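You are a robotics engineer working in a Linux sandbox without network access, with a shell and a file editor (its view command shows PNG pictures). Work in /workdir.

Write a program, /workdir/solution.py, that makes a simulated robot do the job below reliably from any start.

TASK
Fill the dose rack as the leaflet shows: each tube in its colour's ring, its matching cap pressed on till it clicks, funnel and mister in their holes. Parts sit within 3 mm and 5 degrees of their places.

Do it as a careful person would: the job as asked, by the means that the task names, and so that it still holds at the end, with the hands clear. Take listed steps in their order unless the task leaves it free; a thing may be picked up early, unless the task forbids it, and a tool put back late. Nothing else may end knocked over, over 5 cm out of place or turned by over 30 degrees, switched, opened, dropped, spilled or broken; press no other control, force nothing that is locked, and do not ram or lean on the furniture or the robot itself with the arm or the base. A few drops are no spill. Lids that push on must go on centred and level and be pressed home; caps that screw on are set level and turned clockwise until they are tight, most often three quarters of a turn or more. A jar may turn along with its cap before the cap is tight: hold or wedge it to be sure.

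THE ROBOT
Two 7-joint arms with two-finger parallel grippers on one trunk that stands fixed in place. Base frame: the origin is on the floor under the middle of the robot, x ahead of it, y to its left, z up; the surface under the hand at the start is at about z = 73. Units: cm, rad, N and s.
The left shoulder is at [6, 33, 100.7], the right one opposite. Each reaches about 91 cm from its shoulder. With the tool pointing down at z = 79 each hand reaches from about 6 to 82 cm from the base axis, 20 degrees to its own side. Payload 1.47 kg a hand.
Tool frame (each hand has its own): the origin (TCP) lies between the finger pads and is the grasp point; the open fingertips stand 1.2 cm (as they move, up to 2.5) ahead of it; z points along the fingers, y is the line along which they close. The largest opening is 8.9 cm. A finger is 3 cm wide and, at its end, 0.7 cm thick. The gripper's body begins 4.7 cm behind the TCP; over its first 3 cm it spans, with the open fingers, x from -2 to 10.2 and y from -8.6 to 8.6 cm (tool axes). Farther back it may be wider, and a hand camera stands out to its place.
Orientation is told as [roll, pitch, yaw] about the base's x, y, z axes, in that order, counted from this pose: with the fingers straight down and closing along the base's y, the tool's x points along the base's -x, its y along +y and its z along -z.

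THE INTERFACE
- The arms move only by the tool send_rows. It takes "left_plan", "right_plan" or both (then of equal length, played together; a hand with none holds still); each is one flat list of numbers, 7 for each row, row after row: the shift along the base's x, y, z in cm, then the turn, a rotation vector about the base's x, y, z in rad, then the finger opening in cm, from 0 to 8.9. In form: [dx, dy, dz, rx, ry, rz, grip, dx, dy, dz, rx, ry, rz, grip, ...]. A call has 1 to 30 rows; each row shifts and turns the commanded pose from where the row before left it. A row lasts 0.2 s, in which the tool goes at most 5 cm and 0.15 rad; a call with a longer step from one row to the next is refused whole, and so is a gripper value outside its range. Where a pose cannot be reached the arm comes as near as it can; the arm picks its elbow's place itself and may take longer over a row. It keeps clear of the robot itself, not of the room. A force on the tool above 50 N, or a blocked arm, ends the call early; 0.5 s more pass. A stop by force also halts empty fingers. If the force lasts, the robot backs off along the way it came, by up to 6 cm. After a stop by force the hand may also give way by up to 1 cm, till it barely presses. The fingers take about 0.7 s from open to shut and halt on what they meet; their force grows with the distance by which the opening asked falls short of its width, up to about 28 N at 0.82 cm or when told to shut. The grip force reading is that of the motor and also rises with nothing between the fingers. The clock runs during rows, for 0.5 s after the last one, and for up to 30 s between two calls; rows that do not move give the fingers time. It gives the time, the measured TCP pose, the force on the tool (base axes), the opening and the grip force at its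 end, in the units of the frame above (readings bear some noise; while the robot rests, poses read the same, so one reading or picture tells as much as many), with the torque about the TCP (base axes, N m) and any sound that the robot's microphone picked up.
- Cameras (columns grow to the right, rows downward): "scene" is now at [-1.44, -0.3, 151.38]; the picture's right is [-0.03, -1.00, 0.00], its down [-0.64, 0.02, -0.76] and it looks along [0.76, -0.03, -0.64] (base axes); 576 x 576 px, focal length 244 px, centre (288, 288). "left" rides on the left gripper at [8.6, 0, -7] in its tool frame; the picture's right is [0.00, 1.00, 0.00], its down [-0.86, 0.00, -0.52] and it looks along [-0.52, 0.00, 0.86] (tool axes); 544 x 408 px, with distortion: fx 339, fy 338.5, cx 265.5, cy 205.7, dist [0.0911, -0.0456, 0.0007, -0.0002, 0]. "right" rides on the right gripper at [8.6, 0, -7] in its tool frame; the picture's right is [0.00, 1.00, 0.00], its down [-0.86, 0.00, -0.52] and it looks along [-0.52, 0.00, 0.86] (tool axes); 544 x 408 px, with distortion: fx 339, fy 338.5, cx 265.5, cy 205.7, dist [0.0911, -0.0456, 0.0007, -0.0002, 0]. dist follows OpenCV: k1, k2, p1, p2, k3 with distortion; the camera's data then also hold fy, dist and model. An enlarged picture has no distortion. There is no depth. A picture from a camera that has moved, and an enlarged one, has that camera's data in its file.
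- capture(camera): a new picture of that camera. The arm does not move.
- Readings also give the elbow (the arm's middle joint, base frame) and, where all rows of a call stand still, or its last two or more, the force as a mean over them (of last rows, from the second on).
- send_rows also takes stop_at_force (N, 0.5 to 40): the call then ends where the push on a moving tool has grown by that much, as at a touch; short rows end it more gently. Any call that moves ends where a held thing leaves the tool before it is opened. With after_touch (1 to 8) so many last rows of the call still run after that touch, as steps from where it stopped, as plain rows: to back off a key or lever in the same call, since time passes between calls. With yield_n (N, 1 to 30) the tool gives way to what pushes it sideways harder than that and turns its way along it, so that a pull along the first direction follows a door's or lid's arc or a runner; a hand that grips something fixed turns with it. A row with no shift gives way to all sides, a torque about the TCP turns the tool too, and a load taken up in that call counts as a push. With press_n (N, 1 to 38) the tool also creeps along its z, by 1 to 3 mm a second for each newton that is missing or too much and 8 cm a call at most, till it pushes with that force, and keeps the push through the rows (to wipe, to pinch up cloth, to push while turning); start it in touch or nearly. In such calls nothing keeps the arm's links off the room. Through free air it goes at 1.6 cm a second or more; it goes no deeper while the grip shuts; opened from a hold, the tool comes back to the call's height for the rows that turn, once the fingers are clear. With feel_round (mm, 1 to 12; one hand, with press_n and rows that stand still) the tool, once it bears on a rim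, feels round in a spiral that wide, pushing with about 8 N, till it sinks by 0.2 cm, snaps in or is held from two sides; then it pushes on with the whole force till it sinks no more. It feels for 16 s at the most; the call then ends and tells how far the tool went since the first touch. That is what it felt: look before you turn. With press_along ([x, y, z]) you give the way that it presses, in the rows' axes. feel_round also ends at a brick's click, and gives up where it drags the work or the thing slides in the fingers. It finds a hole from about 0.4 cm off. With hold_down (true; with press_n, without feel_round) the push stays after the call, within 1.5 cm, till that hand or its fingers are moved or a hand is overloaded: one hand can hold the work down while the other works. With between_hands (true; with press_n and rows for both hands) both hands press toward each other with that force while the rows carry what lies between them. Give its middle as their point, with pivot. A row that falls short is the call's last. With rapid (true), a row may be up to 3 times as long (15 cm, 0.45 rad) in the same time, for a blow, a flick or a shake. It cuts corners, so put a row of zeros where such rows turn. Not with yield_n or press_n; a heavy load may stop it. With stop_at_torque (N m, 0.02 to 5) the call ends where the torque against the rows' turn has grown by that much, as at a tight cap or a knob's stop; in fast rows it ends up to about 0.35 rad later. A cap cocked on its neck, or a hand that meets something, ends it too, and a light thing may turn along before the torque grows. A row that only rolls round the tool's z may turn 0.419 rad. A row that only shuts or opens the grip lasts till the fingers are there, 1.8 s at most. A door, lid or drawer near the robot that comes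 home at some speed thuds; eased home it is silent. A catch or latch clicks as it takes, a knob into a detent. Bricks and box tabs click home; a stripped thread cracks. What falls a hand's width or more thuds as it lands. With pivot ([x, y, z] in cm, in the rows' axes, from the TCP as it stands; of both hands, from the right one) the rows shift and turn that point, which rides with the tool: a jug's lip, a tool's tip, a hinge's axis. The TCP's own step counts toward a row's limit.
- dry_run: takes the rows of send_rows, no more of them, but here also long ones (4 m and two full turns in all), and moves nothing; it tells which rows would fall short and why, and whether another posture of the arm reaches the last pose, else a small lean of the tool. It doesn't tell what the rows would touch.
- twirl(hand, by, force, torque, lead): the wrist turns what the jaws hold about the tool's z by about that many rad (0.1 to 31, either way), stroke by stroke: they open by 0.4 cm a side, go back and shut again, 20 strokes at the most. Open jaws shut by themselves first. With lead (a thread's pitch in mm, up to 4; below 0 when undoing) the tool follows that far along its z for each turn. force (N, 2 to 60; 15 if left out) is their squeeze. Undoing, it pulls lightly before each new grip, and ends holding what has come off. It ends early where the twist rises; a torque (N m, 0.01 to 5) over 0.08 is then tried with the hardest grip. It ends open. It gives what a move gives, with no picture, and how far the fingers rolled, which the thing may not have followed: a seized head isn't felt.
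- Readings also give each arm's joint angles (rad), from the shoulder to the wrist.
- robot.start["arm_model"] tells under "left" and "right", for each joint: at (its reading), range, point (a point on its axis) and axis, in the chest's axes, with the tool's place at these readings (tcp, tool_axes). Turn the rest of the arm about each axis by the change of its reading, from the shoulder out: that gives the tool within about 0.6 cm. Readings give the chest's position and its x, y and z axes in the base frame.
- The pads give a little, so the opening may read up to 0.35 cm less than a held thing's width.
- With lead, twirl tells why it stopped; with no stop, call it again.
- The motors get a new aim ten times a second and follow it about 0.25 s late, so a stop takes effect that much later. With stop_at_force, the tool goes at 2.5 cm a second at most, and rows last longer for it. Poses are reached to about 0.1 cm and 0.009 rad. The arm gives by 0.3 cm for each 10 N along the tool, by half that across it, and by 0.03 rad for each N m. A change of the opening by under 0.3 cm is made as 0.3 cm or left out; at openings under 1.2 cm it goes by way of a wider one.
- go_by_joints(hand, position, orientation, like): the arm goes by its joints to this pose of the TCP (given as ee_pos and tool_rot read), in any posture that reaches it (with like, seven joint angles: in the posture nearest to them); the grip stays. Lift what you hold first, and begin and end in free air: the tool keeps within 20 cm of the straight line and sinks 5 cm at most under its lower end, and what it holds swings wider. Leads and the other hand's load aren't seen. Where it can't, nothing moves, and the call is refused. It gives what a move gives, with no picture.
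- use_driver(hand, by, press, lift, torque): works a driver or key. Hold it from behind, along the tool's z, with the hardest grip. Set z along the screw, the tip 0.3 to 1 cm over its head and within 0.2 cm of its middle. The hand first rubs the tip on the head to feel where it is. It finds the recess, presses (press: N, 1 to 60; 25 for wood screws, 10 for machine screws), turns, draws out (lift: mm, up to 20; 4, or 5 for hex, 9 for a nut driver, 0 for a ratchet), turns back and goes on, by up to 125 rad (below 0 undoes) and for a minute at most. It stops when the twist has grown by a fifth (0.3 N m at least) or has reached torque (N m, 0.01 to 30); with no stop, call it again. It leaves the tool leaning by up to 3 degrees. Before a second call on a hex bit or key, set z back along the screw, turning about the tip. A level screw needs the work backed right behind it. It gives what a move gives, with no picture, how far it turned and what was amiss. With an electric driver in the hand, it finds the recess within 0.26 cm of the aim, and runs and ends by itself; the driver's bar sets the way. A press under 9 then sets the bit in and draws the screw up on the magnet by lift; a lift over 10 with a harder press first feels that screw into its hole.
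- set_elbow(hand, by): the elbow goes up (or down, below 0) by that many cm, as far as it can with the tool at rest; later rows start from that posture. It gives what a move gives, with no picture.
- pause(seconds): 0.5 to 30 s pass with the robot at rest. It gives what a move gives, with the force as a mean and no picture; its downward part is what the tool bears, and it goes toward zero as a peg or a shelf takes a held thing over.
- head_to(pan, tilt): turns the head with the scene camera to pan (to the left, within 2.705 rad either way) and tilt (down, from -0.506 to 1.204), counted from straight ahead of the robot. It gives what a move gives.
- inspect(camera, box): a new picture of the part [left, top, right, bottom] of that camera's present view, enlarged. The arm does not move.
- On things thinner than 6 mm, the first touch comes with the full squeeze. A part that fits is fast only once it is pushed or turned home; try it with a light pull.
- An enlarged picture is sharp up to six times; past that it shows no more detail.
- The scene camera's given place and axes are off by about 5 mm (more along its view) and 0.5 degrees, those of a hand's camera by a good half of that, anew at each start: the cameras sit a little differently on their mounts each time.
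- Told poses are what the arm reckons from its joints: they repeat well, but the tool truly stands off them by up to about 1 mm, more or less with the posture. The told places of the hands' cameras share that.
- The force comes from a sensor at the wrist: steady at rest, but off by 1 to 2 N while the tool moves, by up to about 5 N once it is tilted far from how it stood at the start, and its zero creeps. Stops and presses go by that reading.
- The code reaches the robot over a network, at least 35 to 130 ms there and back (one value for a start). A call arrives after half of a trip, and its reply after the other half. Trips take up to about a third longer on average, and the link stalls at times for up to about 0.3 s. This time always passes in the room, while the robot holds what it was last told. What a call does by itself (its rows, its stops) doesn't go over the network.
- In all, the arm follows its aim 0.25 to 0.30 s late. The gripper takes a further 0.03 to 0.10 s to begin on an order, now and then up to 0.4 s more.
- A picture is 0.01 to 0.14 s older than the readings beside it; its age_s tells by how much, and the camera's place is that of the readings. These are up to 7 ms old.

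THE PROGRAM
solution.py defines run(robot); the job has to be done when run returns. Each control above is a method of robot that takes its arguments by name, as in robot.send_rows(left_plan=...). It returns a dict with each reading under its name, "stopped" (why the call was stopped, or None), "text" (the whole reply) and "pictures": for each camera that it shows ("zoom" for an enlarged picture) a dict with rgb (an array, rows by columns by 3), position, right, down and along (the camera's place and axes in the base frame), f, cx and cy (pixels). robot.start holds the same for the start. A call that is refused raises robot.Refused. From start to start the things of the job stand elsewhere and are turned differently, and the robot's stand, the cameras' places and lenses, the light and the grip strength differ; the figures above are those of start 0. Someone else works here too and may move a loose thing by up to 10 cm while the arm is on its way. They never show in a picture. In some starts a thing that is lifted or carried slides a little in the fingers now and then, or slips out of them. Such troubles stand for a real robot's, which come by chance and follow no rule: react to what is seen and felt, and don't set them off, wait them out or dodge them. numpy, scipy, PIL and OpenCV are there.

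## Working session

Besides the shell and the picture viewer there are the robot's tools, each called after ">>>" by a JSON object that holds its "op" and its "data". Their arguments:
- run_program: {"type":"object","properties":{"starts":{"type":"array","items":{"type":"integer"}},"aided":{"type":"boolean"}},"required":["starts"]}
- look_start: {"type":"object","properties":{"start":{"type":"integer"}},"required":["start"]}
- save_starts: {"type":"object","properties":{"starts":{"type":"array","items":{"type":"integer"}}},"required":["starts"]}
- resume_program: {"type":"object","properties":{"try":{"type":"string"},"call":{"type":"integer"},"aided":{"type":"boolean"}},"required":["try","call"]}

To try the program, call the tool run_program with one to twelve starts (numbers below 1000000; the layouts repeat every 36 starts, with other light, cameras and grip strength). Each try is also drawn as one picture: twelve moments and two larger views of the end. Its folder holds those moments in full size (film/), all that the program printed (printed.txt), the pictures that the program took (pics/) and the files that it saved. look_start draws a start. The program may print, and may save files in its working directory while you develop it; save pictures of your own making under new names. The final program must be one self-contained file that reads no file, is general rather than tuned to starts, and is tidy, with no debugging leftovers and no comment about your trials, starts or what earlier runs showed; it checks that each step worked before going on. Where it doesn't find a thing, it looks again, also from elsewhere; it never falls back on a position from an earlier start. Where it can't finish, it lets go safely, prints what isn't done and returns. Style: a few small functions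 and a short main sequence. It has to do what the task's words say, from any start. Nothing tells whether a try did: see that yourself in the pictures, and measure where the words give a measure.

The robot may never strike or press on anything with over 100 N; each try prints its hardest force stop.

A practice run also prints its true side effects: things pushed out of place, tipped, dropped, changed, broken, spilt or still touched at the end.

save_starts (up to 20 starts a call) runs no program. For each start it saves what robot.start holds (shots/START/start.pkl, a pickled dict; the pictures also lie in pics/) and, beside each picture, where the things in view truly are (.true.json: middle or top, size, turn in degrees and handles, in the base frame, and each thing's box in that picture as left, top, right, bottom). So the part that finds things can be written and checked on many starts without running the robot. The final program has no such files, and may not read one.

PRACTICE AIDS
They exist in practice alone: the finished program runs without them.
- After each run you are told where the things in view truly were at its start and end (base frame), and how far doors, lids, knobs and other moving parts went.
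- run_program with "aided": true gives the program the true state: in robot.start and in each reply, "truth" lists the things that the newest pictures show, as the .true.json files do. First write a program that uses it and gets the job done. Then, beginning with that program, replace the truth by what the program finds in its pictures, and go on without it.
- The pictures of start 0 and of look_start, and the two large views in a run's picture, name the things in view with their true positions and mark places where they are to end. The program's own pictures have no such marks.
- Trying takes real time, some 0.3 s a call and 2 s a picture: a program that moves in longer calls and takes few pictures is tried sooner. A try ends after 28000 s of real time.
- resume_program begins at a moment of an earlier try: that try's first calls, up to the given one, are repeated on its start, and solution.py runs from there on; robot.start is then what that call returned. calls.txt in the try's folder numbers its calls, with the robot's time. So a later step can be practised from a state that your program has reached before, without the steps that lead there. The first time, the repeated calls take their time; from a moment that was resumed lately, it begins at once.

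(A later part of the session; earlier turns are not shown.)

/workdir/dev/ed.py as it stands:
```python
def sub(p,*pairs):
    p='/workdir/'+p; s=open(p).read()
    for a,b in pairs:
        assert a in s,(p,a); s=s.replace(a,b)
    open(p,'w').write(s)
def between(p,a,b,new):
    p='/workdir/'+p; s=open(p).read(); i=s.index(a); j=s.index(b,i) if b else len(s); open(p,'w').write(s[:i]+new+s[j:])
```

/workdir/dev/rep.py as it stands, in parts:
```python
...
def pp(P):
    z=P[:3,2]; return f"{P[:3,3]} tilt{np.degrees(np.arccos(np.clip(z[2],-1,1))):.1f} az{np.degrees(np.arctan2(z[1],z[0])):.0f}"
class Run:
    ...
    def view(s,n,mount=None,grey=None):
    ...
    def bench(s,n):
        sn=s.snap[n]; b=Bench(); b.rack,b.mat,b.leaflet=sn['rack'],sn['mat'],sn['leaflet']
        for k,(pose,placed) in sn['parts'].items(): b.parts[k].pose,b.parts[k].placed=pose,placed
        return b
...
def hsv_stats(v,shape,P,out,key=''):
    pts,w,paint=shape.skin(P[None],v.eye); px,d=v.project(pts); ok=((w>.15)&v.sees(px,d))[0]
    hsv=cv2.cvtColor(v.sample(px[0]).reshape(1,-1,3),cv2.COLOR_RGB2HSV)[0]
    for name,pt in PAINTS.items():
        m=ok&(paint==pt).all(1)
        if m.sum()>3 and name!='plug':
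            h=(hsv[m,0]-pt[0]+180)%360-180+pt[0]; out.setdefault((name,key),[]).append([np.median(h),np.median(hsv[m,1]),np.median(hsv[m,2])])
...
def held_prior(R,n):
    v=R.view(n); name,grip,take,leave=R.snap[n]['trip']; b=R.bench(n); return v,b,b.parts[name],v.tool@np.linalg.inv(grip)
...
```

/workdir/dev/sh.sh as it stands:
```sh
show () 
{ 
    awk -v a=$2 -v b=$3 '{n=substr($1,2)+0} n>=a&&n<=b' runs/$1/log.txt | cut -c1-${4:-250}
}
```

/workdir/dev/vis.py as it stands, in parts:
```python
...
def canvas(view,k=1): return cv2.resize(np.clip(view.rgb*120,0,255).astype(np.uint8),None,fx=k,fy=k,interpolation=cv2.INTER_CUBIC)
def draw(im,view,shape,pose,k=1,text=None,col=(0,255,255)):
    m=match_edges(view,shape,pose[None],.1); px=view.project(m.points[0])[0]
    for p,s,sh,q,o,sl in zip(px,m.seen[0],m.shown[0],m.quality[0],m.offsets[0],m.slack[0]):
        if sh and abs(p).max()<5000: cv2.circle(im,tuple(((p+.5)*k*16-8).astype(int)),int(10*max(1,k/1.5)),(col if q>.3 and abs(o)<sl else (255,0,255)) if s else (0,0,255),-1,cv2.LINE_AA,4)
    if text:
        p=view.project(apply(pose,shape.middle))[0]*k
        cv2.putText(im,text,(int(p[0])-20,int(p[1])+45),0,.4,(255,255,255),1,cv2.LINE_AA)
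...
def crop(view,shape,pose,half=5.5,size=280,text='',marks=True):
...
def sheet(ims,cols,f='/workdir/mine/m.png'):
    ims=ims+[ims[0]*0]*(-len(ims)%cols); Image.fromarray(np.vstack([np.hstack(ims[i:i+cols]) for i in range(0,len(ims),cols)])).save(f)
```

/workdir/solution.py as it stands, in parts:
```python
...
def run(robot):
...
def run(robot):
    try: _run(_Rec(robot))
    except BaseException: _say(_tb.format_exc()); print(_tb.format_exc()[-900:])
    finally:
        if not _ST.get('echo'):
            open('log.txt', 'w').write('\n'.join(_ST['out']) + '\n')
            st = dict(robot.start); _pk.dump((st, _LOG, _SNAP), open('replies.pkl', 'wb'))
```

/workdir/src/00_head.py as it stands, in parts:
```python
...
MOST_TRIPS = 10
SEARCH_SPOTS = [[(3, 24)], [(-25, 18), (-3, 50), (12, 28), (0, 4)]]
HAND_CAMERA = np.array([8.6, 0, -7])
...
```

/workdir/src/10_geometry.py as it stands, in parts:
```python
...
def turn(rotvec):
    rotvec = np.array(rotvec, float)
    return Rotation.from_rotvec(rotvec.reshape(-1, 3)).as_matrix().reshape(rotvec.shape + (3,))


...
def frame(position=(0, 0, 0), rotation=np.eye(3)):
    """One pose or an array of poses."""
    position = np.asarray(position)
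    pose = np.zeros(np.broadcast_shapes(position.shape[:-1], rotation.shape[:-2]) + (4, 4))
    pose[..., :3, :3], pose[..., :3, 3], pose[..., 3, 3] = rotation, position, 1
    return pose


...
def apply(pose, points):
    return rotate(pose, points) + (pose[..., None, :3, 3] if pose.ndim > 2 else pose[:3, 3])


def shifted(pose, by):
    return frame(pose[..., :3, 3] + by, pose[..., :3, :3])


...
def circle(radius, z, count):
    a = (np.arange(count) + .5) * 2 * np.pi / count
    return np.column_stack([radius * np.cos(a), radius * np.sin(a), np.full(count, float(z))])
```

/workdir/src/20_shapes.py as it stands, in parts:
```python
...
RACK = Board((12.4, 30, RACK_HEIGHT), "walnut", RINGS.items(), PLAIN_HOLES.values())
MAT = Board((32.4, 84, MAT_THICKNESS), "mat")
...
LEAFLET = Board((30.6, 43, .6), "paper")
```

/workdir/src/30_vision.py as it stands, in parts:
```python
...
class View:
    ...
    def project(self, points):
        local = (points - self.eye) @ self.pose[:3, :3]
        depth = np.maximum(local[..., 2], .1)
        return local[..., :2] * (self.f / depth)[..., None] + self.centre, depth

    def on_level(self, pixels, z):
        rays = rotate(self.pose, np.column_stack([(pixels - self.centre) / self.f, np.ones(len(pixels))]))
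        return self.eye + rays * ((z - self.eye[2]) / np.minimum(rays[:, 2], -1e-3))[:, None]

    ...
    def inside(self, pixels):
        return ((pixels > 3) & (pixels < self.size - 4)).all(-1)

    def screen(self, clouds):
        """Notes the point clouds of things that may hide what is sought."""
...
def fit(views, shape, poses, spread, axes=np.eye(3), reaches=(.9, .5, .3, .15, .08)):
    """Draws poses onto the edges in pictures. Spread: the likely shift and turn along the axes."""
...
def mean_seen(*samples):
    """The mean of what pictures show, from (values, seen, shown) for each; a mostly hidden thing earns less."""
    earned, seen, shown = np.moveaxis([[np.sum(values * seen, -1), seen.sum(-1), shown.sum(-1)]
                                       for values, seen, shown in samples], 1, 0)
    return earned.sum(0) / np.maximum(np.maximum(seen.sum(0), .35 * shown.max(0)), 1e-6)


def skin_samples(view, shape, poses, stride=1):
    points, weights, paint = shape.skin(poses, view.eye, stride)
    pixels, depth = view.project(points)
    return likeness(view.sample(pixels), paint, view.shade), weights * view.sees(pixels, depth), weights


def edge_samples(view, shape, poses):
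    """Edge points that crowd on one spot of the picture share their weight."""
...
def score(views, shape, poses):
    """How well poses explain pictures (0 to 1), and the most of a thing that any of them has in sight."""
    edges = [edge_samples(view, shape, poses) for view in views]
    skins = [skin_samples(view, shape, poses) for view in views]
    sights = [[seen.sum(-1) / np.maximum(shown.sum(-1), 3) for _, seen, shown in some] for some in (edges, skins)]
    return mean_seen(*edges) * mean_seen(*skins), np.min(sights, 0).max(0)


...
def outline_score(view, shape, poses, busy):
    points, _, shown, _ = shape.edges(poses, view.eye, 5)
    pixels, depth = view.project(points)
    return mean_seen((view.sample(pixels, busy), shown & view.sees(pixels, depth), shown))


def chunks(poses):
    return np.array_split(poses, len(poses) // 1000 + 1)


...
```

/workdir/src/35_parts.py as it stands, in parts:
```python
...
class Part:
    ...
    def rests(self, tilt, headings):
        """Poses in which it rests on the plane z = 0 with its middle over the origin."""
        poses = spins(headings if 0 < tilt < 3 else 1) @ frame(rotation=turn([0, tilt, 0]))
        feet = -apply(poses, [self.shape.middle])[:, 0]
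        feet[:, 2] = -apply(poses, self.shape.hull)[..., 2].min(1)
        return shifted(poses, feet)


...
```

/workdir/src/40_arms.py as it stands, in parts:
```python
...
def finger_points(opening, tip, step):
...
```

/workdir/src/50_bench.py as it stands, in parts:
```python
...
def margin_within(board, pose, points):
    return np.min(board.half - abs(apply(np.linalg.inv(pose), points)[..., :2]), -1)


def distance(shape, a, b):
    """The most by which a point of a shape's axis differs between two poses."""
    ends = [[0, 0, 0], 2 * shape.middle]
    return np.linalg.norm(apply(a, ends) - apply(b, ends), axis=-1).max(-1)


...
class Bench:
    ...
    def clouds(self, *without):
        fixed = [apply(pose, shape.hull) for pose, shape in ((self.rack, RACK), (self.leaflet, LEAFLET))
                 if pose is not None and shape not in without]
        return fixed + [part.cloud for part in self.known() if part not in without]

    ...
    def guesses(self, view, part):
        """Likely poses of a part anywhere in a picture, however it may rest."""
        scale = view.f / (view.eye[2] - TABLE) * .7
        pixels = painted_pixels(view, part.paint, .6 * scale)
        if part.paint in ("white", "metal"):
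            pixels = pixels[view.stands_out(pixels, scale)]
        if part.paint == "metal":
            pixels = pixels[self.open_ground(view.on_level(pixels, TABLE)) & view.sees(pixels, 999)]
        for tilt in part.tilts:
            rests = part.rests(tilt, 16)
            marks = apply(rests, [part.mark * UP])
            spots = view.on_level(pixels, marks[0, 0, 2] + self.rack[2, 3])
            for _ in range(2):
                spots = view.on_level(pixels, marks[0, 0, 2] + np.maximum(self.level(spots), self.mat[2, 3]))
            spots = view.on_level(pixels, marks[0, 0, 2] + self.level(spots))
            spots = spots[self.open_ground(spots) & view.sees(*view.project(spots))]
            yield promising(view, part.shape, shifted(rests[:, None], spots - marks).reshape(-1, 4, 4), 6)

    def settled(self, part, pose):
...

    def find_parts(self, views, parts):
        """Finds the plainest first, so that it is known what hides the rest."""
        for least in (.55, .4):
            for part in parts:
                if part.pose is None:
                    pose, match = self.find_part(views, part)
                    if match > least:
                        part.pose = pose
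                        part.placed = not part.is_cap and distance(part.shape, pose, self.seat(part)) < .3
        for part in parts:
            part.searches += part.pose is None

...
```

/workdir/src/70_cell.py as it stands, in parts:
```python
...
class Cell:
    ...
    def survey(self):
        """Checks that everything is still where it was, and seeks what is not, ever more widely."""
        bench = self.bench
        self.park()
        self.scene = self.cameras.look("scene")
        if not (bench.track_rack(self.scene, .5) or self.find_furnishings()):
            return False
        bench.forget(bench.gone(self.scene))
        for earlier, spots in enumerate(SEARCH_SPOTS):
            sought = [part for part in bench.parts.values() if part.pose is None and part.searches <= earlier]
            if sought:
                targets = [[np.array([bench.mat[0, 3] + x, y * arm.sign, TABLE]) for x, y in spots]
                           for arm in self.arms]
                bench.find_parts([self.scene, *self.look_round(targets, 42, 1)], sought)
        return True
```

>>> {"op": "run_program", "data": {"starts": [25,20,5,1]}}

```text
start 25: the program ran to its end; ended at 893 s after 450 calls; force stops 0; side effects: none; picture: runs/013_start25/film.png
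truly, at the start (base frame, cm): walnut dose rack middle [56.5, 2.5, 75.7], turned -90.0 degrees; red dose tube middle [67.2, -11.2, 78.2], turned 47.0 degrees; yellow dose tube middle [67.4, 17.1, 78.2], turned -97.0 degrees; blue dose tube middle [82.0, -13.4, 74.8], turned 95.0 degrees; pink dose tube middle [68.7, 8.9, 78.2], turned 72.0 degrees; green dose tube middle [66.9, 40.4, 78.2], turned -54.0 degrees; purple dose tube middle [57.5, -26.4, 78.2], turned -45.0 degrees; orange dose tube middle [74.0, -11.1, 78.2], turned 57.0 degrees; white dose tube middle [67.6, 29.0, 78.2], turned 136.0 degrees; bean funnel middle [70.7, -32.4, 76.8], turned -91.0 degrees; bean mister middle [65.7, 34.8, 77.8], turned -124.0 degrees; red tube cap middle [56.7, 24.0, 75.0], turned -90.0 degrees; yellow tube cap middle [50.4, -33.1, 75.0], turned 147.0 degrees; blue tube cap middle [49.7, 39.1, 75.0], turned 73.0 degrees; pink tube cap middle [41.1, -18.4, 74.0], turned -109.0 degrees; green tube cap middle [49.5, -19.9, 75.0], turned -93.0 degrees
truly, at the end (base frame, cm): walnut dose rack middle [56.5, 2.5, 75.7], turned -90.0 degrees; red dose tube middle [53.6, 14.1, 79.5], turned 25.0 degrees; yellow dose tube middle [53.6, 8.4, 79.5], turned -73.0 degrees; blue dose tube middle [53.5, 2.7, 79.5], turned 148.0 degrees; pink dose tube middle [53.5, -3.0, 79.5], turned 169.0 degrees; green dose tube middle [59.6, 14.1, 79.5], turned 166.0 degrees; purple dose tube middle [59.6, 8.5, 79.5], turned 89.0 degrees; orange dose tube middle [59.6, 2.6, 79.5], turned 107.0 degrees; white dose tube middle [59.6, -2.9, 79.5], turned 136.0 degrees; bean funnel middle [59.3, -9.1, 78.1], turned -43.0 degrees; bean mister middle [53.2, -9.2, 79.1], turned 90.0 degrees; red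 tube cap middle [53.6, 14.1, 84.0], turned 101.0 degrees; yellow tube cap middle [53.6, 8.4, 84.0], turned -67.0 degrees; blue tube cap middle [53.5, 2.7, 84.0], turned -28.0 degrees; pink tube cap middle [53.5, -3.0, 84.0], turned 110.0 degrees; green tube cap middle [59.6, 14.1, 84.0], turned 143.0 degrees
The rack is filled.

start 20: the program ran to its end; ended at 943 s after 476 calls; force stops 0; side effects: none; picture: runs/013_start20/film.png
truly, at the start (base frame, cm): walnut dose rack middle [56.5, 2.5, 75.7], turned -90.0 degrees; red dose tube middle [82.4, -15.5, 74.8], turned 0.0 degrees; yellow dose tube middle [65.8, 23.4, 78.2], turned -109.0 degrees; blue dose tube middle [82.1, -22.3, 74.8], turned 0.0 degrees; pink dose tube middle [70.3, 10.5, 78.2], turned -114.0 degrees; green dose tube middle [73.0, 28.2, 78.2], turned 58.0 degrees; purple dose tube middle [70.2, -13.3, 78.2], turned -148.0 degrees; orange dose tube middle [67.4, -20.5, 78.2], turned 59.0 degrees; white dose tube middle [70.2, 37.2, 78.2], turned -177.0 degrees; bean funnel middle [64.3, -38.8, 76.8], turned -165.0 degrees; bean mister middle [80.8, 34.0, 74.1], turned -90.0 degrees; red tube cap middle [48.8, 41.7, 75.0], turned -167.0 degrees; yellow tube cap middle [42.1, -27.9, 74.0], turned -88.0 degrees; blue tube cap middle [40.5, 19.8, 74.0], turned 147.0 degrees; pink tube cap middle [56.9, -25.3, 75.0], turned 66.0 degrees; green tube cap middle [48.5, -36.5, 75.0], turned 67.0 degrees
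truly, at the end (base frame, cm): walnut dose rack middle [56.5, 2.5, 75.7], turned -90.0 degrees; red dose tube middle [53.6, 14.0, 79.5], turned -11.0 degrees; yellow dose tube middle [53.6, 8.4, 79.5], turned 155.0 degrees; blue dose tube middle [53.6, 2.7, 79.5], turned -38.0 degrees; pink dose tube middle [53.6, -3.0, 79.5], turned -75.0 degrees; green dose tube middle [59.6, 14.2, 79.5], turned 106.0 degrees; purple dose tube middle [59.6, 8.5, 79.5], turned -91.0 degrees; orange dose tube middle [59.6, 2.6, 79.5], turned 5.0 degrees; white dose tube middle [59.5, -3.1, 79.5], turned -132.0 degrees; bean funnel middle [59.4, -9.0, 78.1], turned -36.0 degrees; bean mister middle [53.2, -9.2, 79.1], turned -169.0 degrees; red tube cap middle [53.6, 14.0, 84.0], turned 131.0 degrees; yellow tube cap middle [53.6, 8.4, 84.0], turned 171.0 degrees; blue tube cap middle [53.6, 2.7, 84.0], turned -179.0 degrees; pink tube cap middle [53.6, -3.0, 84.0], turned 30.0 degrees; green tube cap middle [59.6, 14.2, 84.0], turned 13.0 degrees
The rack is filled.

start 5: the program ran to its end; ended at 826 s after 430 calls; force stops 0; side effects: none; picture: runs/013_start5/film.png
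truly, at the start (base frame, cm): walnut dose rack middle [56.5, 2.5, 75.7], turned -90.0 degrees; red dose tube middle [71.1, -17.1, 78.2], turned 126.0 degrees; yellow dose tube middle [70.4, -2.1, 78.2], turned 170.0 degrees; blue dose tube middle [82.4, -23.0, 74.8], turned -2.0 degrees; pink dose tube middle [72.1, 11.6, 78.2], turned 141.0 degrees; green dose tube middle [65.0, 48.4, 77.2], turned -171.0 degrees; purple dose tube middle [81.6, -17.4, 74.8], turned 86.0 degrees; orange dose tube middle [72.2, -9.8, 78.2], turned -72.0 degrees; white dose tube middle [63.2, 35.0, 78.2], turned -136.0 degrees; bean funnel middle [66.0, -37.7, 76.8], turned 60.0 degrees; bean mister middle [63.6, 42.5, 77.8], turned -37.0 degrees; red tube cap middle [46.3, 36.0, 75.0], turned 158.0 degrees; yellow tube cap middle [39.9, -17.5, 74.0], turned 113.0 degrees; blue tube cap middle [52.5, 37.4, 75.0], turned -93.0 degrees; pink tube cap middle [54.3, -35.3, 75.0], turned 50.0 degrees; green tube cap middle [46.9, -18.7, 75.0], turned -84.0 degrees
truly, at the end (base frame, cm): walnut dose rack middle [56.5, 2.5, 75.7], turned -90.0 degrees; red dose tube middle [53.6, 14.0, 79.5], turned 115.0 degrees; yellow dose tube middle [53.6, 8.3, 79.5], turned -167.0 degrees; blue dose tube middle [53.6, 2.6, 79.5], turned -15.0 degrees; pink dose tube middle [53.5, -2.9, 79.5], turned -158.0 degrees; green dose tube middle [59.6, 14.0, 79.5], turned 32.0 degrees; purple dose tube middle [59.6, 8.4, 79.5], turned -93.0 degrees; orange dose tube middle [59.6, 2.8, 79.5], turned -3.0 degrees; white dose tube middle [59.6, -2.9, 79.5], turned -160.0 degrees; bean funnel middle [59.4, -9.2, 78.1], turned -103.0 degrees; bean mister middle [53.4, -9.1, 79.1], turned -155.0 degrees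; red tube cap middle [53.6, 14.0, 84.0], turned 36.0 degrees; yellow tube cap middle [53.6, 8.3, 84.0], turned 25.0 degrees; blue tube cap middle [53.6, 2.6, 84.0], turned 101.0 degrees; pink tube cap middle [53.5, -2.9, 84.0], turned 155.0 degrees; green tube cap middle [59.6, 14.0, 84.0], turned -155.0 degrees
The rack is filled.

start 1: the program ran to its end; ended at 789 s after 430 calls; force stops 0; side effects: none; picture: runs/013_start1/film.png
truly, at the start (base frame, cm): walnut dose rack middle [54.8, -6.8, 75.3], turned 174.0 degrees; red dose tube middle [76.3, -11.4, 78.2], turned -72.0 degrees; yellow dose tube middle [73.4, 13.7, 78.2], turned 32.0 degrees; blue dose tube middle [77.5, -26.5, 78.2], turned -90.0 degrees; pink dose tube middle [66.1, 24.0, 78.2], turned 18.0 degrees; green dose tube middle [74.0, 37.2, 78.2], turned 173.0 degrees; purple dose tube middle [75.2, -17.1, 78.2], turned 77.0 degrees; orange dose tube middle [66.0, -20.7, 78.2], turned -96.0 degrees; white dose tube middle [69.9, 42.5, 78.2], turned -11.0 degrees; bean funnel middle [78.2, -34.7, 76.8], turned 145.0 degrees; bean mister middle [85.8, 36.8, 74.1], turned -92.0 degrees; red tube cap middle [56.8, 43.9, 75.0], turned -11.0 degrees; yellow tube cap middle [58.8, -35.3, 75.0], turned -1.0 degrees; blue tube cap middle [45.3, 26.2, 74.0], turned 79.0 degrees; pink tube cap middle [50.7, -32.7, 75.0], turned 127.0 degrees; green tube cap middle [60.0, -21.0, 75.0], turned 76.0 degrees
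truly, at the end (base frame, cm): walnut dose rack middle [54.9, -6.8, 75.3], turned 174.0 degrees; red dose tube middle [66.6, -4.9, 79.4], turned -136.0 degrees; yellow dose tube middle [61.0, -4.3, 79.2], turned -96.0 degrees; blue dose tube middle [55.2, -3.7, 79.0], turned -148.0 degrees; pink dose tube middle [49.6, -3.2, 78.8], turned 62.0 degrees; green dose tube middle [66.0, -10.9, 79.4], turned 93.0 degrees; purple dose tube middle [60.4, -10.4, 79.2], turned -7.0 degrees; orange dose tube middle [54.6, -9.7, 79.0], turned -172.0 degrees; white dose tube middle [49.0, -9.1, 78.8], turned 9.0 degrees; bean funnel middle [42.9, -8.5, 77.3], turned 100.0 degrees; bean mister middle [43.6, -2.3, 78.2], turned 6.0 degrees; red tube cap middle [66.4, -4.9, 83.9], turned -164.0 degrees; yellow tube cap middle [60.8, -4.3, 83.7], turned 64.0 degrees; blue tube cap middle [55.1, -3.7, 83.5], turned 149.0 degrees; pink tube cap middle [49.4, -3.1, 83.3], turned -144.0 degrees; green tube cap middle [65.8, -10.9, 83.9], turned -131.0 degrees
The rack is filled.
```

```bash
cd /workdir; cp solution.py mine/ok_013.py
cat > dev/odd.py <<'EOF'
import sys,re,subprocess
# only the unusual trips
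out=subprocess.run([sys.executable,'/workdir/dev/sum.py',*sys.argv[1:]],capture_output=True,text=True).stdout
for l in out.splitlines():
    l=re.sub(r' UNWIND@\d+','',l); l=re.sub(r'( f)+(?=\s|$)',' f',l)
    if ':' in l and not l.startswith('=='):
        h,t=l.split(':',1); rest=re.sub(r' (c0\.[5-9]\d?|g\.[4-9]\d|p\d\d|<snap>|IN-?0\.[0-2]\d?)(?=\s|$)','',t).strip()
        c=re.search(r' c(\d+\.\d)',h)
        if not rest and c and float(c[1])<6: continue
    print(l[:260])
EOF
python dev/odd.py 013
```

```text
== 013_start1
 cal [54.69 -6.82 77.04] tilt1.9 az170 misfit 0.3  f
251 t455 pink cap right c2.9 beta-0 [ 50.6 -32.7 74.0]: c0.86 <thud> STOP@257(the held thing left the tool; the commanded pose is now the ) TRAVELFAIL@257 setdown f
349 t626 mister left c12.7 beta105 [81.9 36.6 74.0] tilt90.0 az-1 stop [42.8 19.7 74.0] tilt90.0 az-120: c0.78 g.72 setdown
366 t665 mister left c7.6 beta-50 [42.8 19.7 74.0] tilt90.0 az-120 stop [41. 16.5 73. ]: c0.77 g.64 setdown
383 t707 mister right c0.9 beta-0 [41.0 16.4 73. ]: c0.81 g.60 g.20 NOSEAT g.58 g.20 NOSEAT g.64 g.27 IN-0.05
430 t789 ('none', []):
end 430 789 1121
== 013_start20
 cal [56.51  2.6  77.57] tilt0.1 az-130 misfit 1.27  f(white tube 0.5) f f(purple tube 0.38) f f(mister 3 0.12) f f(white tube 0.5) f(purple tube 0.38) f(mister 3 0.12) f(purple tube 0.37) f(mister 9 0.21) f(purple tube 0.37) f(mister 9 0.21)
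157 t314 green cap right c3.8 beta10 [ 48.6 -36.3 73.9]: c0.91 g.76 g.78 p16 <snap> IN-0.35
194 t379 blue tube right c7.8 beta105 [ 77.9 -22.0 74.8 ] tilt89.9 az-0 stop [32.9 3.6 74.7] tilt90.0 az-60: c0.77 g.76 setdown
247 t492 red tube right c8.4 beta105 [ 78.2 -15.2 74.8] tilt89.9 az-0 stop [32.9 3.6 74.7] tilt90.0 az-60: c0.77 g.87 setdown
375 t738 ('none', ['purple tube', 'purple cap', 'mister']): f(purple tube 0.43) f f(purple tube 0.43)
425 t826 mister left c12.3 beta105 [76.9 34.1 74.0] tilt90.0 az1 stop [33.1 -3.2 74.0] tilt90.0 az60: c0.73 g.75 setdown
442 t864 mister left c8.1 beta-50 [33.1 -3.3 74.0] tilt90.0 az60 stop [35. 0. 73.]: c0.86 g.55 setdown
476 t943 ('none', []):
end 476 943 1251
== 013_start25
 cal [56.44  2.5  77.56] tilt0.2 az26 misfit 0.69  f f(purple tube 0.48) f f(purple tube 0.48)
92 t184 green tube left c0.0 beta-0 [66.6 40.4 73.9]: c0.72 g.61 g.60/SLID0.66 feel IN0.04
204 t390 blue tube right c8.2 beta105 [ 77.7 -13.7 74.7] tilt90.0 az5 stop [32.9 3.6 74.7] tilt90.0 az-60: c0.83 TOUCHED@208 FETCH-FAIL
249 t482 blue tube right c12.7 beta105 [ 77.7 -13.8 74.8] tilt90.0 az5 stop [32.9 3.6 74.7] tilt90.0 az-60: c0.8 TOUCHED@253 FETCH-FAIL
258 t505 blue tube right c14.2 beta-115 [ 77.8 -13.8 74.8] tilt89.9 az5 stop [35. 4.2 74.7] tilt90.0 az-90: c0.75 TOUCHED@263 FETCH-FAIL
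268 t533 blue tube right c14.2 beta130 [ 77.7 -13.7 74.7] tilt90.0 az5 stop [37.1 -3.6 74.7] tilt90.0 az120: c0.74 g.40/SLID0.80 setdown
286 t580 blue tube right c6.8 beta50 [36.9 -3.6 74.7] tilt90.0 az120 stop [35. 0. 73.]: c0.79 g.00/SLID0.24 setdown
358 t725 yellow cap right c3.2 beta-0 [ 50.4 -33.1 74.0]: c0.92 FETCH-FAIL GONE scene ['yellow cap'] f
415 t823 mister left c0.9 beta-0 [65.5 34.8 73.9]: c0.61 g.38 g.43 p10 IN-0.26
433 t856 funnel right c0.7 beta-0 [ 70.7 -32.4 74.0]: c0.91 g.93 g.92 feel IN-0.12
450 t892 ('none', []):
end 450 892 1299
== 013_start5
 cal [56.46  2.51 77.48] tilt0.0 az90 misfit 0.24  f(white tube 0.52) f f(white tube 0.52)
92 t181 purple tube right c10.7 beta105 [ 77.4 -17.2 74.7] tilt90.0 az-4 stop [32.9 3.6 74.7] tilt90.0 az-60: c0.86 STOP@98(the held thing left the tool; the commanded pose is now the ) TRAVELFAIL@98 setdown f
112 t221 purple tube right c11.1 beta105 [ 77.9 -16.9 74.7] tilt90.0 az-7 stop [32.9 3.6 74.7] tilt90.0 az-60: c0.81 g.90 setdown
251 t486 blue tube right c7.3 beta105 [ 78.2 -23.0 74.7] tilt90.0 az-2 stop [32.9 3.6 74.7] tilt90.0 az-60: c0.81 g.83 setdown
430 t826 ('none', []):
end 430 826 1117
```

```bash
cd /workdir; . dev/sh.sh; grep -n "find \(purple tube\|mister\|white tube\)" runs/013_start20/log.txt | cut -c1-120; cat > /tmp/h.py <<'EOF'
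exec(open('/workdir/dev/rep.py').read())
R=Run('013_start20'); ns=[n for n in sorted(R.snap) if 28<n<75]; print(ns); B=R.bench([n for n in sorted(R.snap) if n>75][0]); ims=[]
for name,P in (('purple tube',frame([70.2,-13.3,74])),('mister',frame([76.95,34.05,74.05],turn([0,np.pi/2,0])))):
    p=B.parts[name]
    for n in ns:
        v=R.view(n)
        if not v.inside(v.project(apply(P,p.shape.middle))[0]): continue
        v.screen(B.clouds(p)+v.fingers); q=fit([v],p.shape,P[None],[.3,.3,.03,.003,.003,.02]); m,si=score([v],p.shape,q)
        e=mean_seen(edge_samples(v,p.shape,q))[0]; s=mean_seen(skin_samples(v,p.shape,q))[0]
        o={}; hsv_stats(v,p.shape,q[0],o); print(n,v.camera,name,m.round(2),si.round(2),round(e,2),round(s,2),{k[0]:np.round(x[0],2).tolist() for k,x in o.items()})
        ims.append(crop(v,p.shape,q[0],7,250,f'{n} {m[0]:.2f}'))
sheet(ims,6)
EOF
python /tmp/h.py | sed 's/\(\.[0-9][0-9]\)[0-9]*/\1/g'
```

```text
17:[40 t70 r66]   find white tube 3 [70.16 37.37 74.05] tilt0.1 az4 0.5
21:[40 t70 r71]   find purple tube 3 [ 70.25 -13.17  74.03] tilt0.1 az-57 0.38
33:[40 t70 r94]   find mister 3 [58.16 -0.9  77.78] tilt84.7 az129 0.12
35:[40 t70 r99]   find white tube 3 [70.16 37.37 74.05] tilt0.1 az4 0.5
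36:[40 t70 r100]   find purple tube 3 [ 70.25 -13.17  74.03] tilt0.1 az-57 0.38
37:[40 t70 r101]   find mister 3 [58.16 -0.9  77.78] tilt84.7 az129 0.12
38:[67 t134 r155]   find purple tube 9 [ 70.22 -13.15  74.05] tilt0.1 az-18 0.37
39:[67 t134 r162]   find mister 9 [57.5 16.  75.1] tilt89.7 az172 0.21
40:[67 t134 r164]   find purple tube 9 [ 70.22 -13.15  74.05] tilt0.1 az-18 0.37
41:[67 t134 r171]   find mister 9 [57.5 16.  75.1] tilt89.7 az172 0.21
291:[386 t754 r999]   find purple tube 3 [ 70.23 -13.17  74.05] tilt0.1 az-0 0.43
293:[386 t754 r1001]   find mister 3 [76.98 34.11 74.06] tilt90.0 az1 0.61
294:[386 t754 r1001]   find purple tube 3 [ 70.23 -13.17  74.05] tilt0.1 az-0 0.43
[31, 34, 38, 43, 46, 49, 52, 57, 60, 63, 66, 70]
31 scene purple tube [0.67] [1.] 0.74 0.9 {'purple': [282.86, 0.56, 0.75], 'beans': [30.53, 0.57, 0.37]}
38 right purple tube [0.] [0.8] 0.21 0.0 {'purple': [328.38, 0.40, 0.46]}
52 left purple tube [0.01] [0.14] 0.33 0.02 {}
63 right purple tube [0.] [0.74] 0.3 0.0 {'purple': [315.51, 0.40, 0.37]}
66 right purple tube [0.24] [1.] 0.61 0.39 {'purple': [298.82, 0.43, 0.56]}
31 scene mister [0.59] [0.58] 0.67 0.88 {'amber': [23.45, 0.73, 0.88]}
34 left mister [0.71] [0.94] 0.74 0.96 {'amber': [21.87, 0.69, 0.73], 'black': [23.5, 0.18, 0.31]}
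49 left mister [0.72] [1.] 0.75 0.97 {'amber': [21.53, 0.69, 0.70], 'black': [23.42, 0.17, 0.23]}
```

View /workdir/mine/m.png

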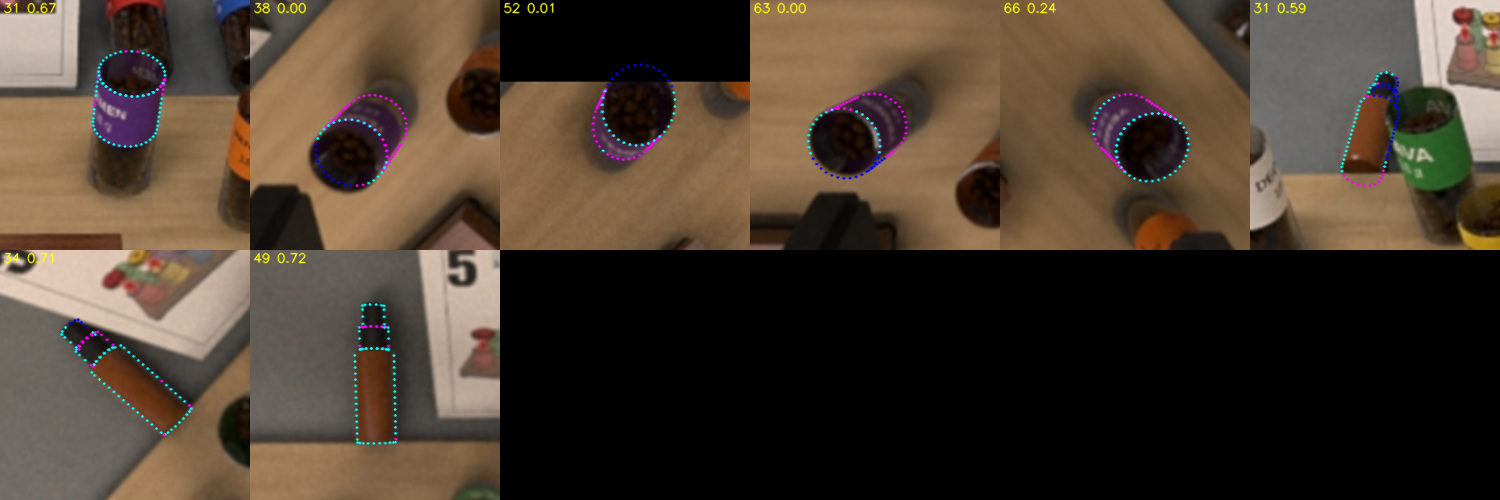

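```bash
cd /workdir; cat > /tmp/h.py <<'EOF'
exec(open('/workdir/dev/rep.py').read())
R=Run('013_start20'); B=R.bench([n for n in sorted(R.snap) if n>75][0]); p=B.parts['mister']; P=frame([76.95,34.05,74.05],turn([0,np.pi/2,0]))
pr=promising
def promising(view,shape,poses,keep):
    r=pr(view,shape,poses,keep)
    d=distance(shape,poses,P); i=np.argsort(d)[:3]; sk=np.concatenate([mean_seen(skin_samples(view,shape,some,3)) for some in chunks(poses)])
    busy=view.busy(.15*view.f/np.median(view.project(poses[:,:3,3])[1]))
    print(view.camera,len(poses),'near',d[i].round(1),'skin',sk[i].round(2),'rank',(sk>sk[i].max()).sum(),'outl',outline_score(view,shape,poses[i],busy).round(2),'chosen',distance(shape,r,P).round(),outline_score(view,shape,r,busy).round(2),mean_seen(skin_samples(view,shape,r,3)).round(2))
    return r
for n in (31,34,49):
    v=R.view(n); v.screen(B.clouds(p)+v.fingers); list(B.guesses(v,p))
EOF
python /tmp/h.py
```

```text
scene 725 near [7.3 7.7 8.2] skin [0.28 0.28 0.44] rank 270 outl [0.34 0.4  0.42] chosen [46. 52. 41. 47. 50. 41.] [0.79 0.7  0.72 0.71 0.74 0.7 ] [0.54 0.68 0.61 0.6  0.52 0.56]
scene 11520 near [0.3 0.5 0.9] skin [0.65 0.74 0.79] rank 206 outl [0.63 0.66 0.66] chosen [46. 50. 46. 42. 47. 42.] [0.84 0.79 0.82 0.8  0.79 0.84] [0.73 0.82 0.75 0.79 0.81 0.7 ]
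left 1818 near [6.9 6.9 7. ] skin [0.22 0.26 0.25] rank 1065 outl [0.57 0.45 0.56] chosen [48. 48. 47. 48. 38. 42.] [0.79 0.78 0.65 0.7  0.67 0.73] [0.78 0.76 0.99 0.85 0.91 0.77]
left 28800 near [0.1 0.3 0.4] skin [0.91 0.93 0.88] rank 281 outl [0.7  0.68 0.6 ] chosen [53. 49. 52. 50. 43. 46.] [0.82 0.75 0.79 0.78 0.84 0.78] [0.99 1.   0.89 0.92 0.79 0.9 ]
left 1055 near [6.9 6.9 6.9] skin [0.77 0.58 0.65] rank 33 outl [0.59 0.56 0.59] chosen [37. 43. 40. 30.  9. 37.] [0.78 0.84 0.75 0.72 0.71 0.7 ] [0.97 0.77 0.95 0.96 0.88 1.  ]
left 16224 near [0.2 0.3 0.3] skin [0.95 0.91 0.86] rank 28 outl [0.7  0.66 0.65] chosen [37. 41. 40. 25. 28. 41.] [0.81 0.91 0.82 0.8  0.81 0.77] [0.94 0.74 0.92 0.93 0.91 0.99]
```

```bash
cd /workdir; python - <<'EOF'
exec(open('/workdir/dev/ed.py').read())
sub('src/50_bench.py',('''            yield promising(view, part.shape, shifted(rests[:, None], spots - marks).reshape(-1, 4, 4), 6)
''','''            on_rack = margin_within(RACK, self.rack, spots) > -1.5
            for some, keep in ((spots[~on_rack], 6), (spots[on_rack], 3)):
                yield promising(view, part.shape, shifted(rests[:, None], some - marks).reshape(-1, 4, 4), keep)
'''),
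('''    def find_parts(self, views, parts):''','''    def find_parts(self, views, parts, thresholds):'''),("for least in (.55, .4):","for least in thresholds:"))
sub('src/00_head.py',("SEARCH_SPOTS = [[(3, 24)], [(-25, 18), (-3, 50), (12, 28), (0, 4)]]","""
# Each search: where the hands look, ahead of the mat's middle and to their side, and the matches it accepts.
SEARCHES = [([(3, 24)], (.55, .4)), ([(-25, 18), (-3, 50), (12, 28), (0, 4)], (.45, .28))]"""))
sub('src/70_cell.py',("for earlier, spots in enumerate(SEARCH_SPOTS):","for earlier, (spots, thresholds) in enumerate(SEARCHES):"),("42, 1)], sought)","42, 1)], sought, thresholds)"))
EOF
python /tmp/h.py | cut -c1-150 | grep -v "near .[5-9]"; . dev/sh.sh;  show 013_start25 204 209 200;show 013_start25 251 253 200; show 013_start25 262 263 200; show 013_start25 270 300 200
```

```text
scene 587 near [31.9 32.2 32.2] skin [0.37 0.34 0.18] rank 392 outl [0.49 0.5  0.44] chosen [46. 52. 41.] [0.79 0.7  0.72] [0.54 0.68 0.61]
scene 1840 near [0.3 0.5 0.9] skin [0.65 0.74 0.79] rank 1 outl [0.63 0.66 0.66] chosen [29.  1. 31. 10.  8. 21.] [0.75 0.66 0.81 0.71 0.67 0.73] [0.6
scene 9680 near [25.2 25.6 25.7] skin [0.5 0.4 0.3] rank 4532 outl [0.49 0.47 0.52] chosen [46. 50. 46.] [0.84 0.79 0.82] [0.73 0.82 0.75]
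left 1002 near [26.7 27.1 27.3] skin [0.18 0.16 0.25] rank 819 outl [0.41 0.45 0.54] chosen [48. 48. 47.] [0.79 0.78 0.65] [0.78 0.76 0.99]
left 12448 near [0.1 0.3 0.4] skin [0.91 0.93 0.88] rank 1 outl [0.7  0.68 0.6 ] chosen [ 0.  5.  2. 12. 10. 10.] [0.7  0.7  0.68 0.66 0.67 0.68] [0.9
left 16352 near [21.9 22.3 22.4] skin [0.44 0.4  0.38] rank 10168 outl [0.38 0.4  0.39] chosen [53. 49. 52.] [0.82 0.75 0.79] [0.99 1.   0.89]
left 186 near [26.9 27.1 27.4] skin [0.32 0.31 0.42] rank 129 outl [0.6  0.62 0.59] chosen [37. 43. 40.] [0.78 0.84 0.75] [0.97 0.77 0.95]
left 13024 near [0.2 0.3 0.3] skin [0.95 0.91 0.86] rank 2 outl [0.7  0.66 0.65] chosen [25. 28. 29. 23. 28. 30.] [0.8  0.81 0.73 0.8  0.8  0.74] [0.9
left 3200 near [22.  22.3 22.3] skin [0.38 0.42 0.35] rank 2238 outl [0.4  0.42 0.43] chosen [37. 41. 40.] [0.81 0.91 0.82] [0.94 0.74 0.92]
[204 t390 r571] TRIP blue tube right c8.2 beta105 grip[2.16 0.   0.48] from [ 77.73 -13.76  74.76] tilt90.0 az5 stop [32.9   3.64 74.78] tilt90.0 az-60
[206 t400 r577]   confirm True [ 77.78 -13.85  74.81] tilt90.0 az5 0.83
[208 t407 r583]    send r {'stop_at_force': 5} STOP [78.5, -14.66, 77.55] F [-0.3, -0.3, -0.3] o 4.72 []
[208 t407 r583]   TOUCHED
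[208 t407 r583]   fetch False 4.72 [-1.02  0.    1.97] tilt75.0 az0
[251 t493 r714]   confirm True [ 77.8  -13.89  74.82] tilt89.9 az5 0.8
[253 t500 r721]    send r {'stop_at_force': 5} STOP [78.59, -14.21, 78.0] F [-0.5, -0.3, -0.4] o 4.88 []
[253 t500 r721]   TOUCHED
[253 t500 r721]   fetch False 4.88 [-1.02  0.    1.37] tilt75.0 az0
[263 t526 r751]    send r {'stop_at_force': 5} STOP [78.61, -12.89, 78.39] F [-0.7, 0.0, -1.2] o 4.88 []
[263 t526 r751]   TOUCHED
[263 t526 r751]   fetch False 4.88 [1.67 0.   1.46] tilt65.0 az180
[270 t543 r773]   confirm True [ 77.78 -13.86  74.79] tilt89.9 az5 0.74
[272 t550 r780]    send r {'stop_at_force': 5}  [77.87, -13.26, 76.93] F [-1.1, -0.2, -1.3] o 4.88 []
[273 t551 r782]   fetch True 3.56 [-1.56 -0.02  1.62] tilt49.9 az0
[276 t558 r795]   grip True [-2.21 -0.11  1.95] tilt49.6 az0 0.40 | [-1.46 -0.05  1.48] tilt37.3 az-1 0.80 |
[278 t567 r809]    send r {'stop_at_force': 3}  [37.38, -3.75, 77.39] F [1.5, 1.0, 1.1] o 3.56 []
[279 t568 r812]    send r {'stop_at_force': 3} STOP [37.34, -3.77, 76.85] F [1.3, 0.8, 2.2] o 3.56 []
[280 t569 r813]   set down [36.9  -3.68 74.78] tilt90.0 az120
[282 t580 r822]    UNWIND right [-0.347, -0.515, -0.269, 2.349, -0.141, 1.288, -1.361]
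[285 t580 r824]   rack s [56.46  2.5  77.53] tilt0.3 az16 0.88
[286 t580 r834] TRIP blue tube right c6.8 beta50 grip[1.72 0.   8.  ] from [36.9  -3.68 74.78] tilt90.0 az120 stop [35.  0. 73.] tilt0.0 az0
[288 t590 r838]   confirm True [36.95 -3.67 74.84] tilt90.0 az120 0.79
[290 t597 r844]    send r {'stop_at_force': 5}  [32.98, 3.16, 76.65] F [-0.5, 0.5, -1.2] o 4.88 []
[291 t598 r847]   fetch True 3.56 [-4.83 -0.03  6.5 ] tilt130.4 az1
[293 t604 r856]   grip False [-4.7 -0.1  6.5] tilt130.3 az1 0.00 | [-5.39 -0.04  4.4 ] tilt115.7 az0 0.24 |
[295 t612 r871]    send r {'stop_at_force': 3}  [36.4, -1.34, 81.37] F [1.7, 1.1, 0.8] o 3.56 []
[296 t613 r874]    send r {'stop_at_force': 3} STOP [36.36, -1.32, 80.85] F [1.6, 0.9, 1.7] o 3.56 []
[297 t614 r876]   set down [35.09 -0.02 73.  ] tilt0.0 az0
[299 t624 r884]    UNWIND right [-0.169, -0.546, -0.41, 2.351, -0.218, 1.307, -1.286]
```

```bash
cd /workdir; cat > /tmp/h.py <<'EOF'
exec(open('/workdir/dev/rep.py').read())
R=Run('013_start25'); ims=[]
for n in (206,270,276,293):
    v,B,p,P=held_prior(R,n); v.screen([]); im=canvas(v); print(im.shape,pp(B.leaflet),B.mat[:3,3])
    if n<275:
        draw(im,v,LEAFLET,B.leaflet); draw(im,v,p.shape,p.pose); draw(im,v,MAT,B.mat)
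        take=R.snap[n]['trip'][2]
        for q in v.project(apply(take,finger_points(4.9,2.44,.5)))[0]: cv2.circle(im,tuple(q.astype(int)),1,(255,255,0),-1)
    else: draw(im,v,p.shape,P)
    ims.append(cv2.resize(im,(680,510)))
sheet(ims,2)
EOF
python /tmp/h.py
```

```text
(410, 544, 3) [87.9   9.79 85.92] tilt60.2 az-180 [60.62  2.5  73.98]
(410, 544, 3) [87.9   9.79 85.92] tilt60.2 az-180 [60.62  2.5  73.98]
(410, 544, 3) [87.9   9.79 85.92] tilt60.2 az-180 [60.62  2.5  73.98]
(410, 544, 3) [87.9   9.79 85.92] tilt60.2 az-180 [60.62  2.5  73.98]
```

View /workdir/mine/m.png

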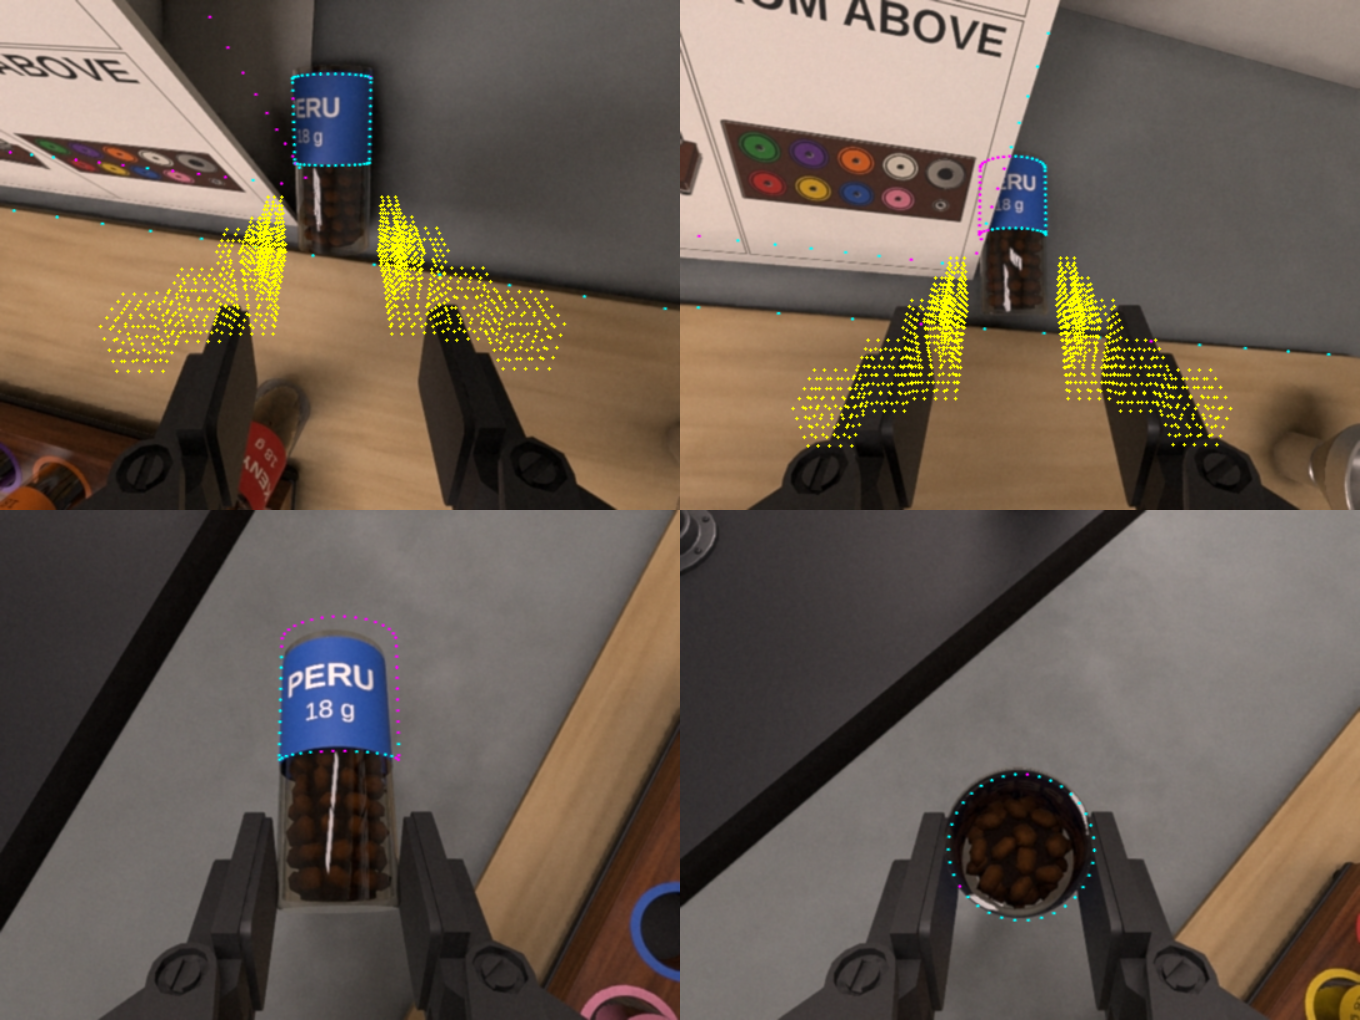

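```bash
cd /workdir; cat > /tmp/h.py <<'EOF'
exec(open('/workdir/dev/rep.py').read())
R=Run('013_start25')
for z in (73,73.3,73.6):
    print(z,R.view(206).on_level(np.array([[237.6,173.6],[0,150.]]),z)[:,:2].ravel(),R.view(270).on_level(np.array([[237.6,220.8],[0,206.]]),z)[:,:2].ravel())
ims=[]
for nm in ('013_start25','013_start20','013_start5','013_start1','011_start3','011_start6'):
    R=Run(nm); ns=sorted(R.snap); B=R.bench(ns[-1]); v=R.view(ns[-1]); v.screen([])
    print(nm,'mat',B.mat[:2,3],'leaf-mat',(np.linalg.inv(B.mat)@B.leaflet)[:3,3],pp(B.leaflet))
    ims.append(crop(v,LEAFLET,B.leaflet,27,480,nm))
sheet(ims,3)
EOF
python /tmp/h.py
```

```text
73 [ 78.71 -11.19  77.94   9.7 ] [ 79.87 -12.04  79.17   2.45]
73.3 [ 78.78 -11.29  78.02   9.32] [ 79.83 -11.99  79.14   2.33]
73.6 [ 78.85 -11.4   78.1    8.94] [ 79.79 -11.93  79.11   2.2 ]
013_start25 mat [60.62  2.5 ] leaf-mat [27.32  7.13 11.94] [87.9   9.79 85.92] tilt60.2 az-180
013_start20 mat [60.71  2.63] leaf-mat [27.42  7.19 11.97] [88.11  9.88 85.96] tilt60.0 az180
013_start5 mat [60.6   2.45] leaf-mat [27.33  7.26 11.89] [87.93  9.7  85.88] tilt60.6 az-180
013_start1 mat [65.48  2.5 ] leaf-mat [27.27  7.08 11.97] [92.74  9.63 85.96] tilt62.0 az-180
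011_start3 mat [60.59 -2.33] leaf-mat [27.85  4.12 11.85] [88.43  1.81 85.84] tilt61.2 az180
011_start6 mat [65.78  2.61] leaf-mat [28.33  8.14 12.  ] [94.09 10.83 85.99] tilt60.7 az180
```

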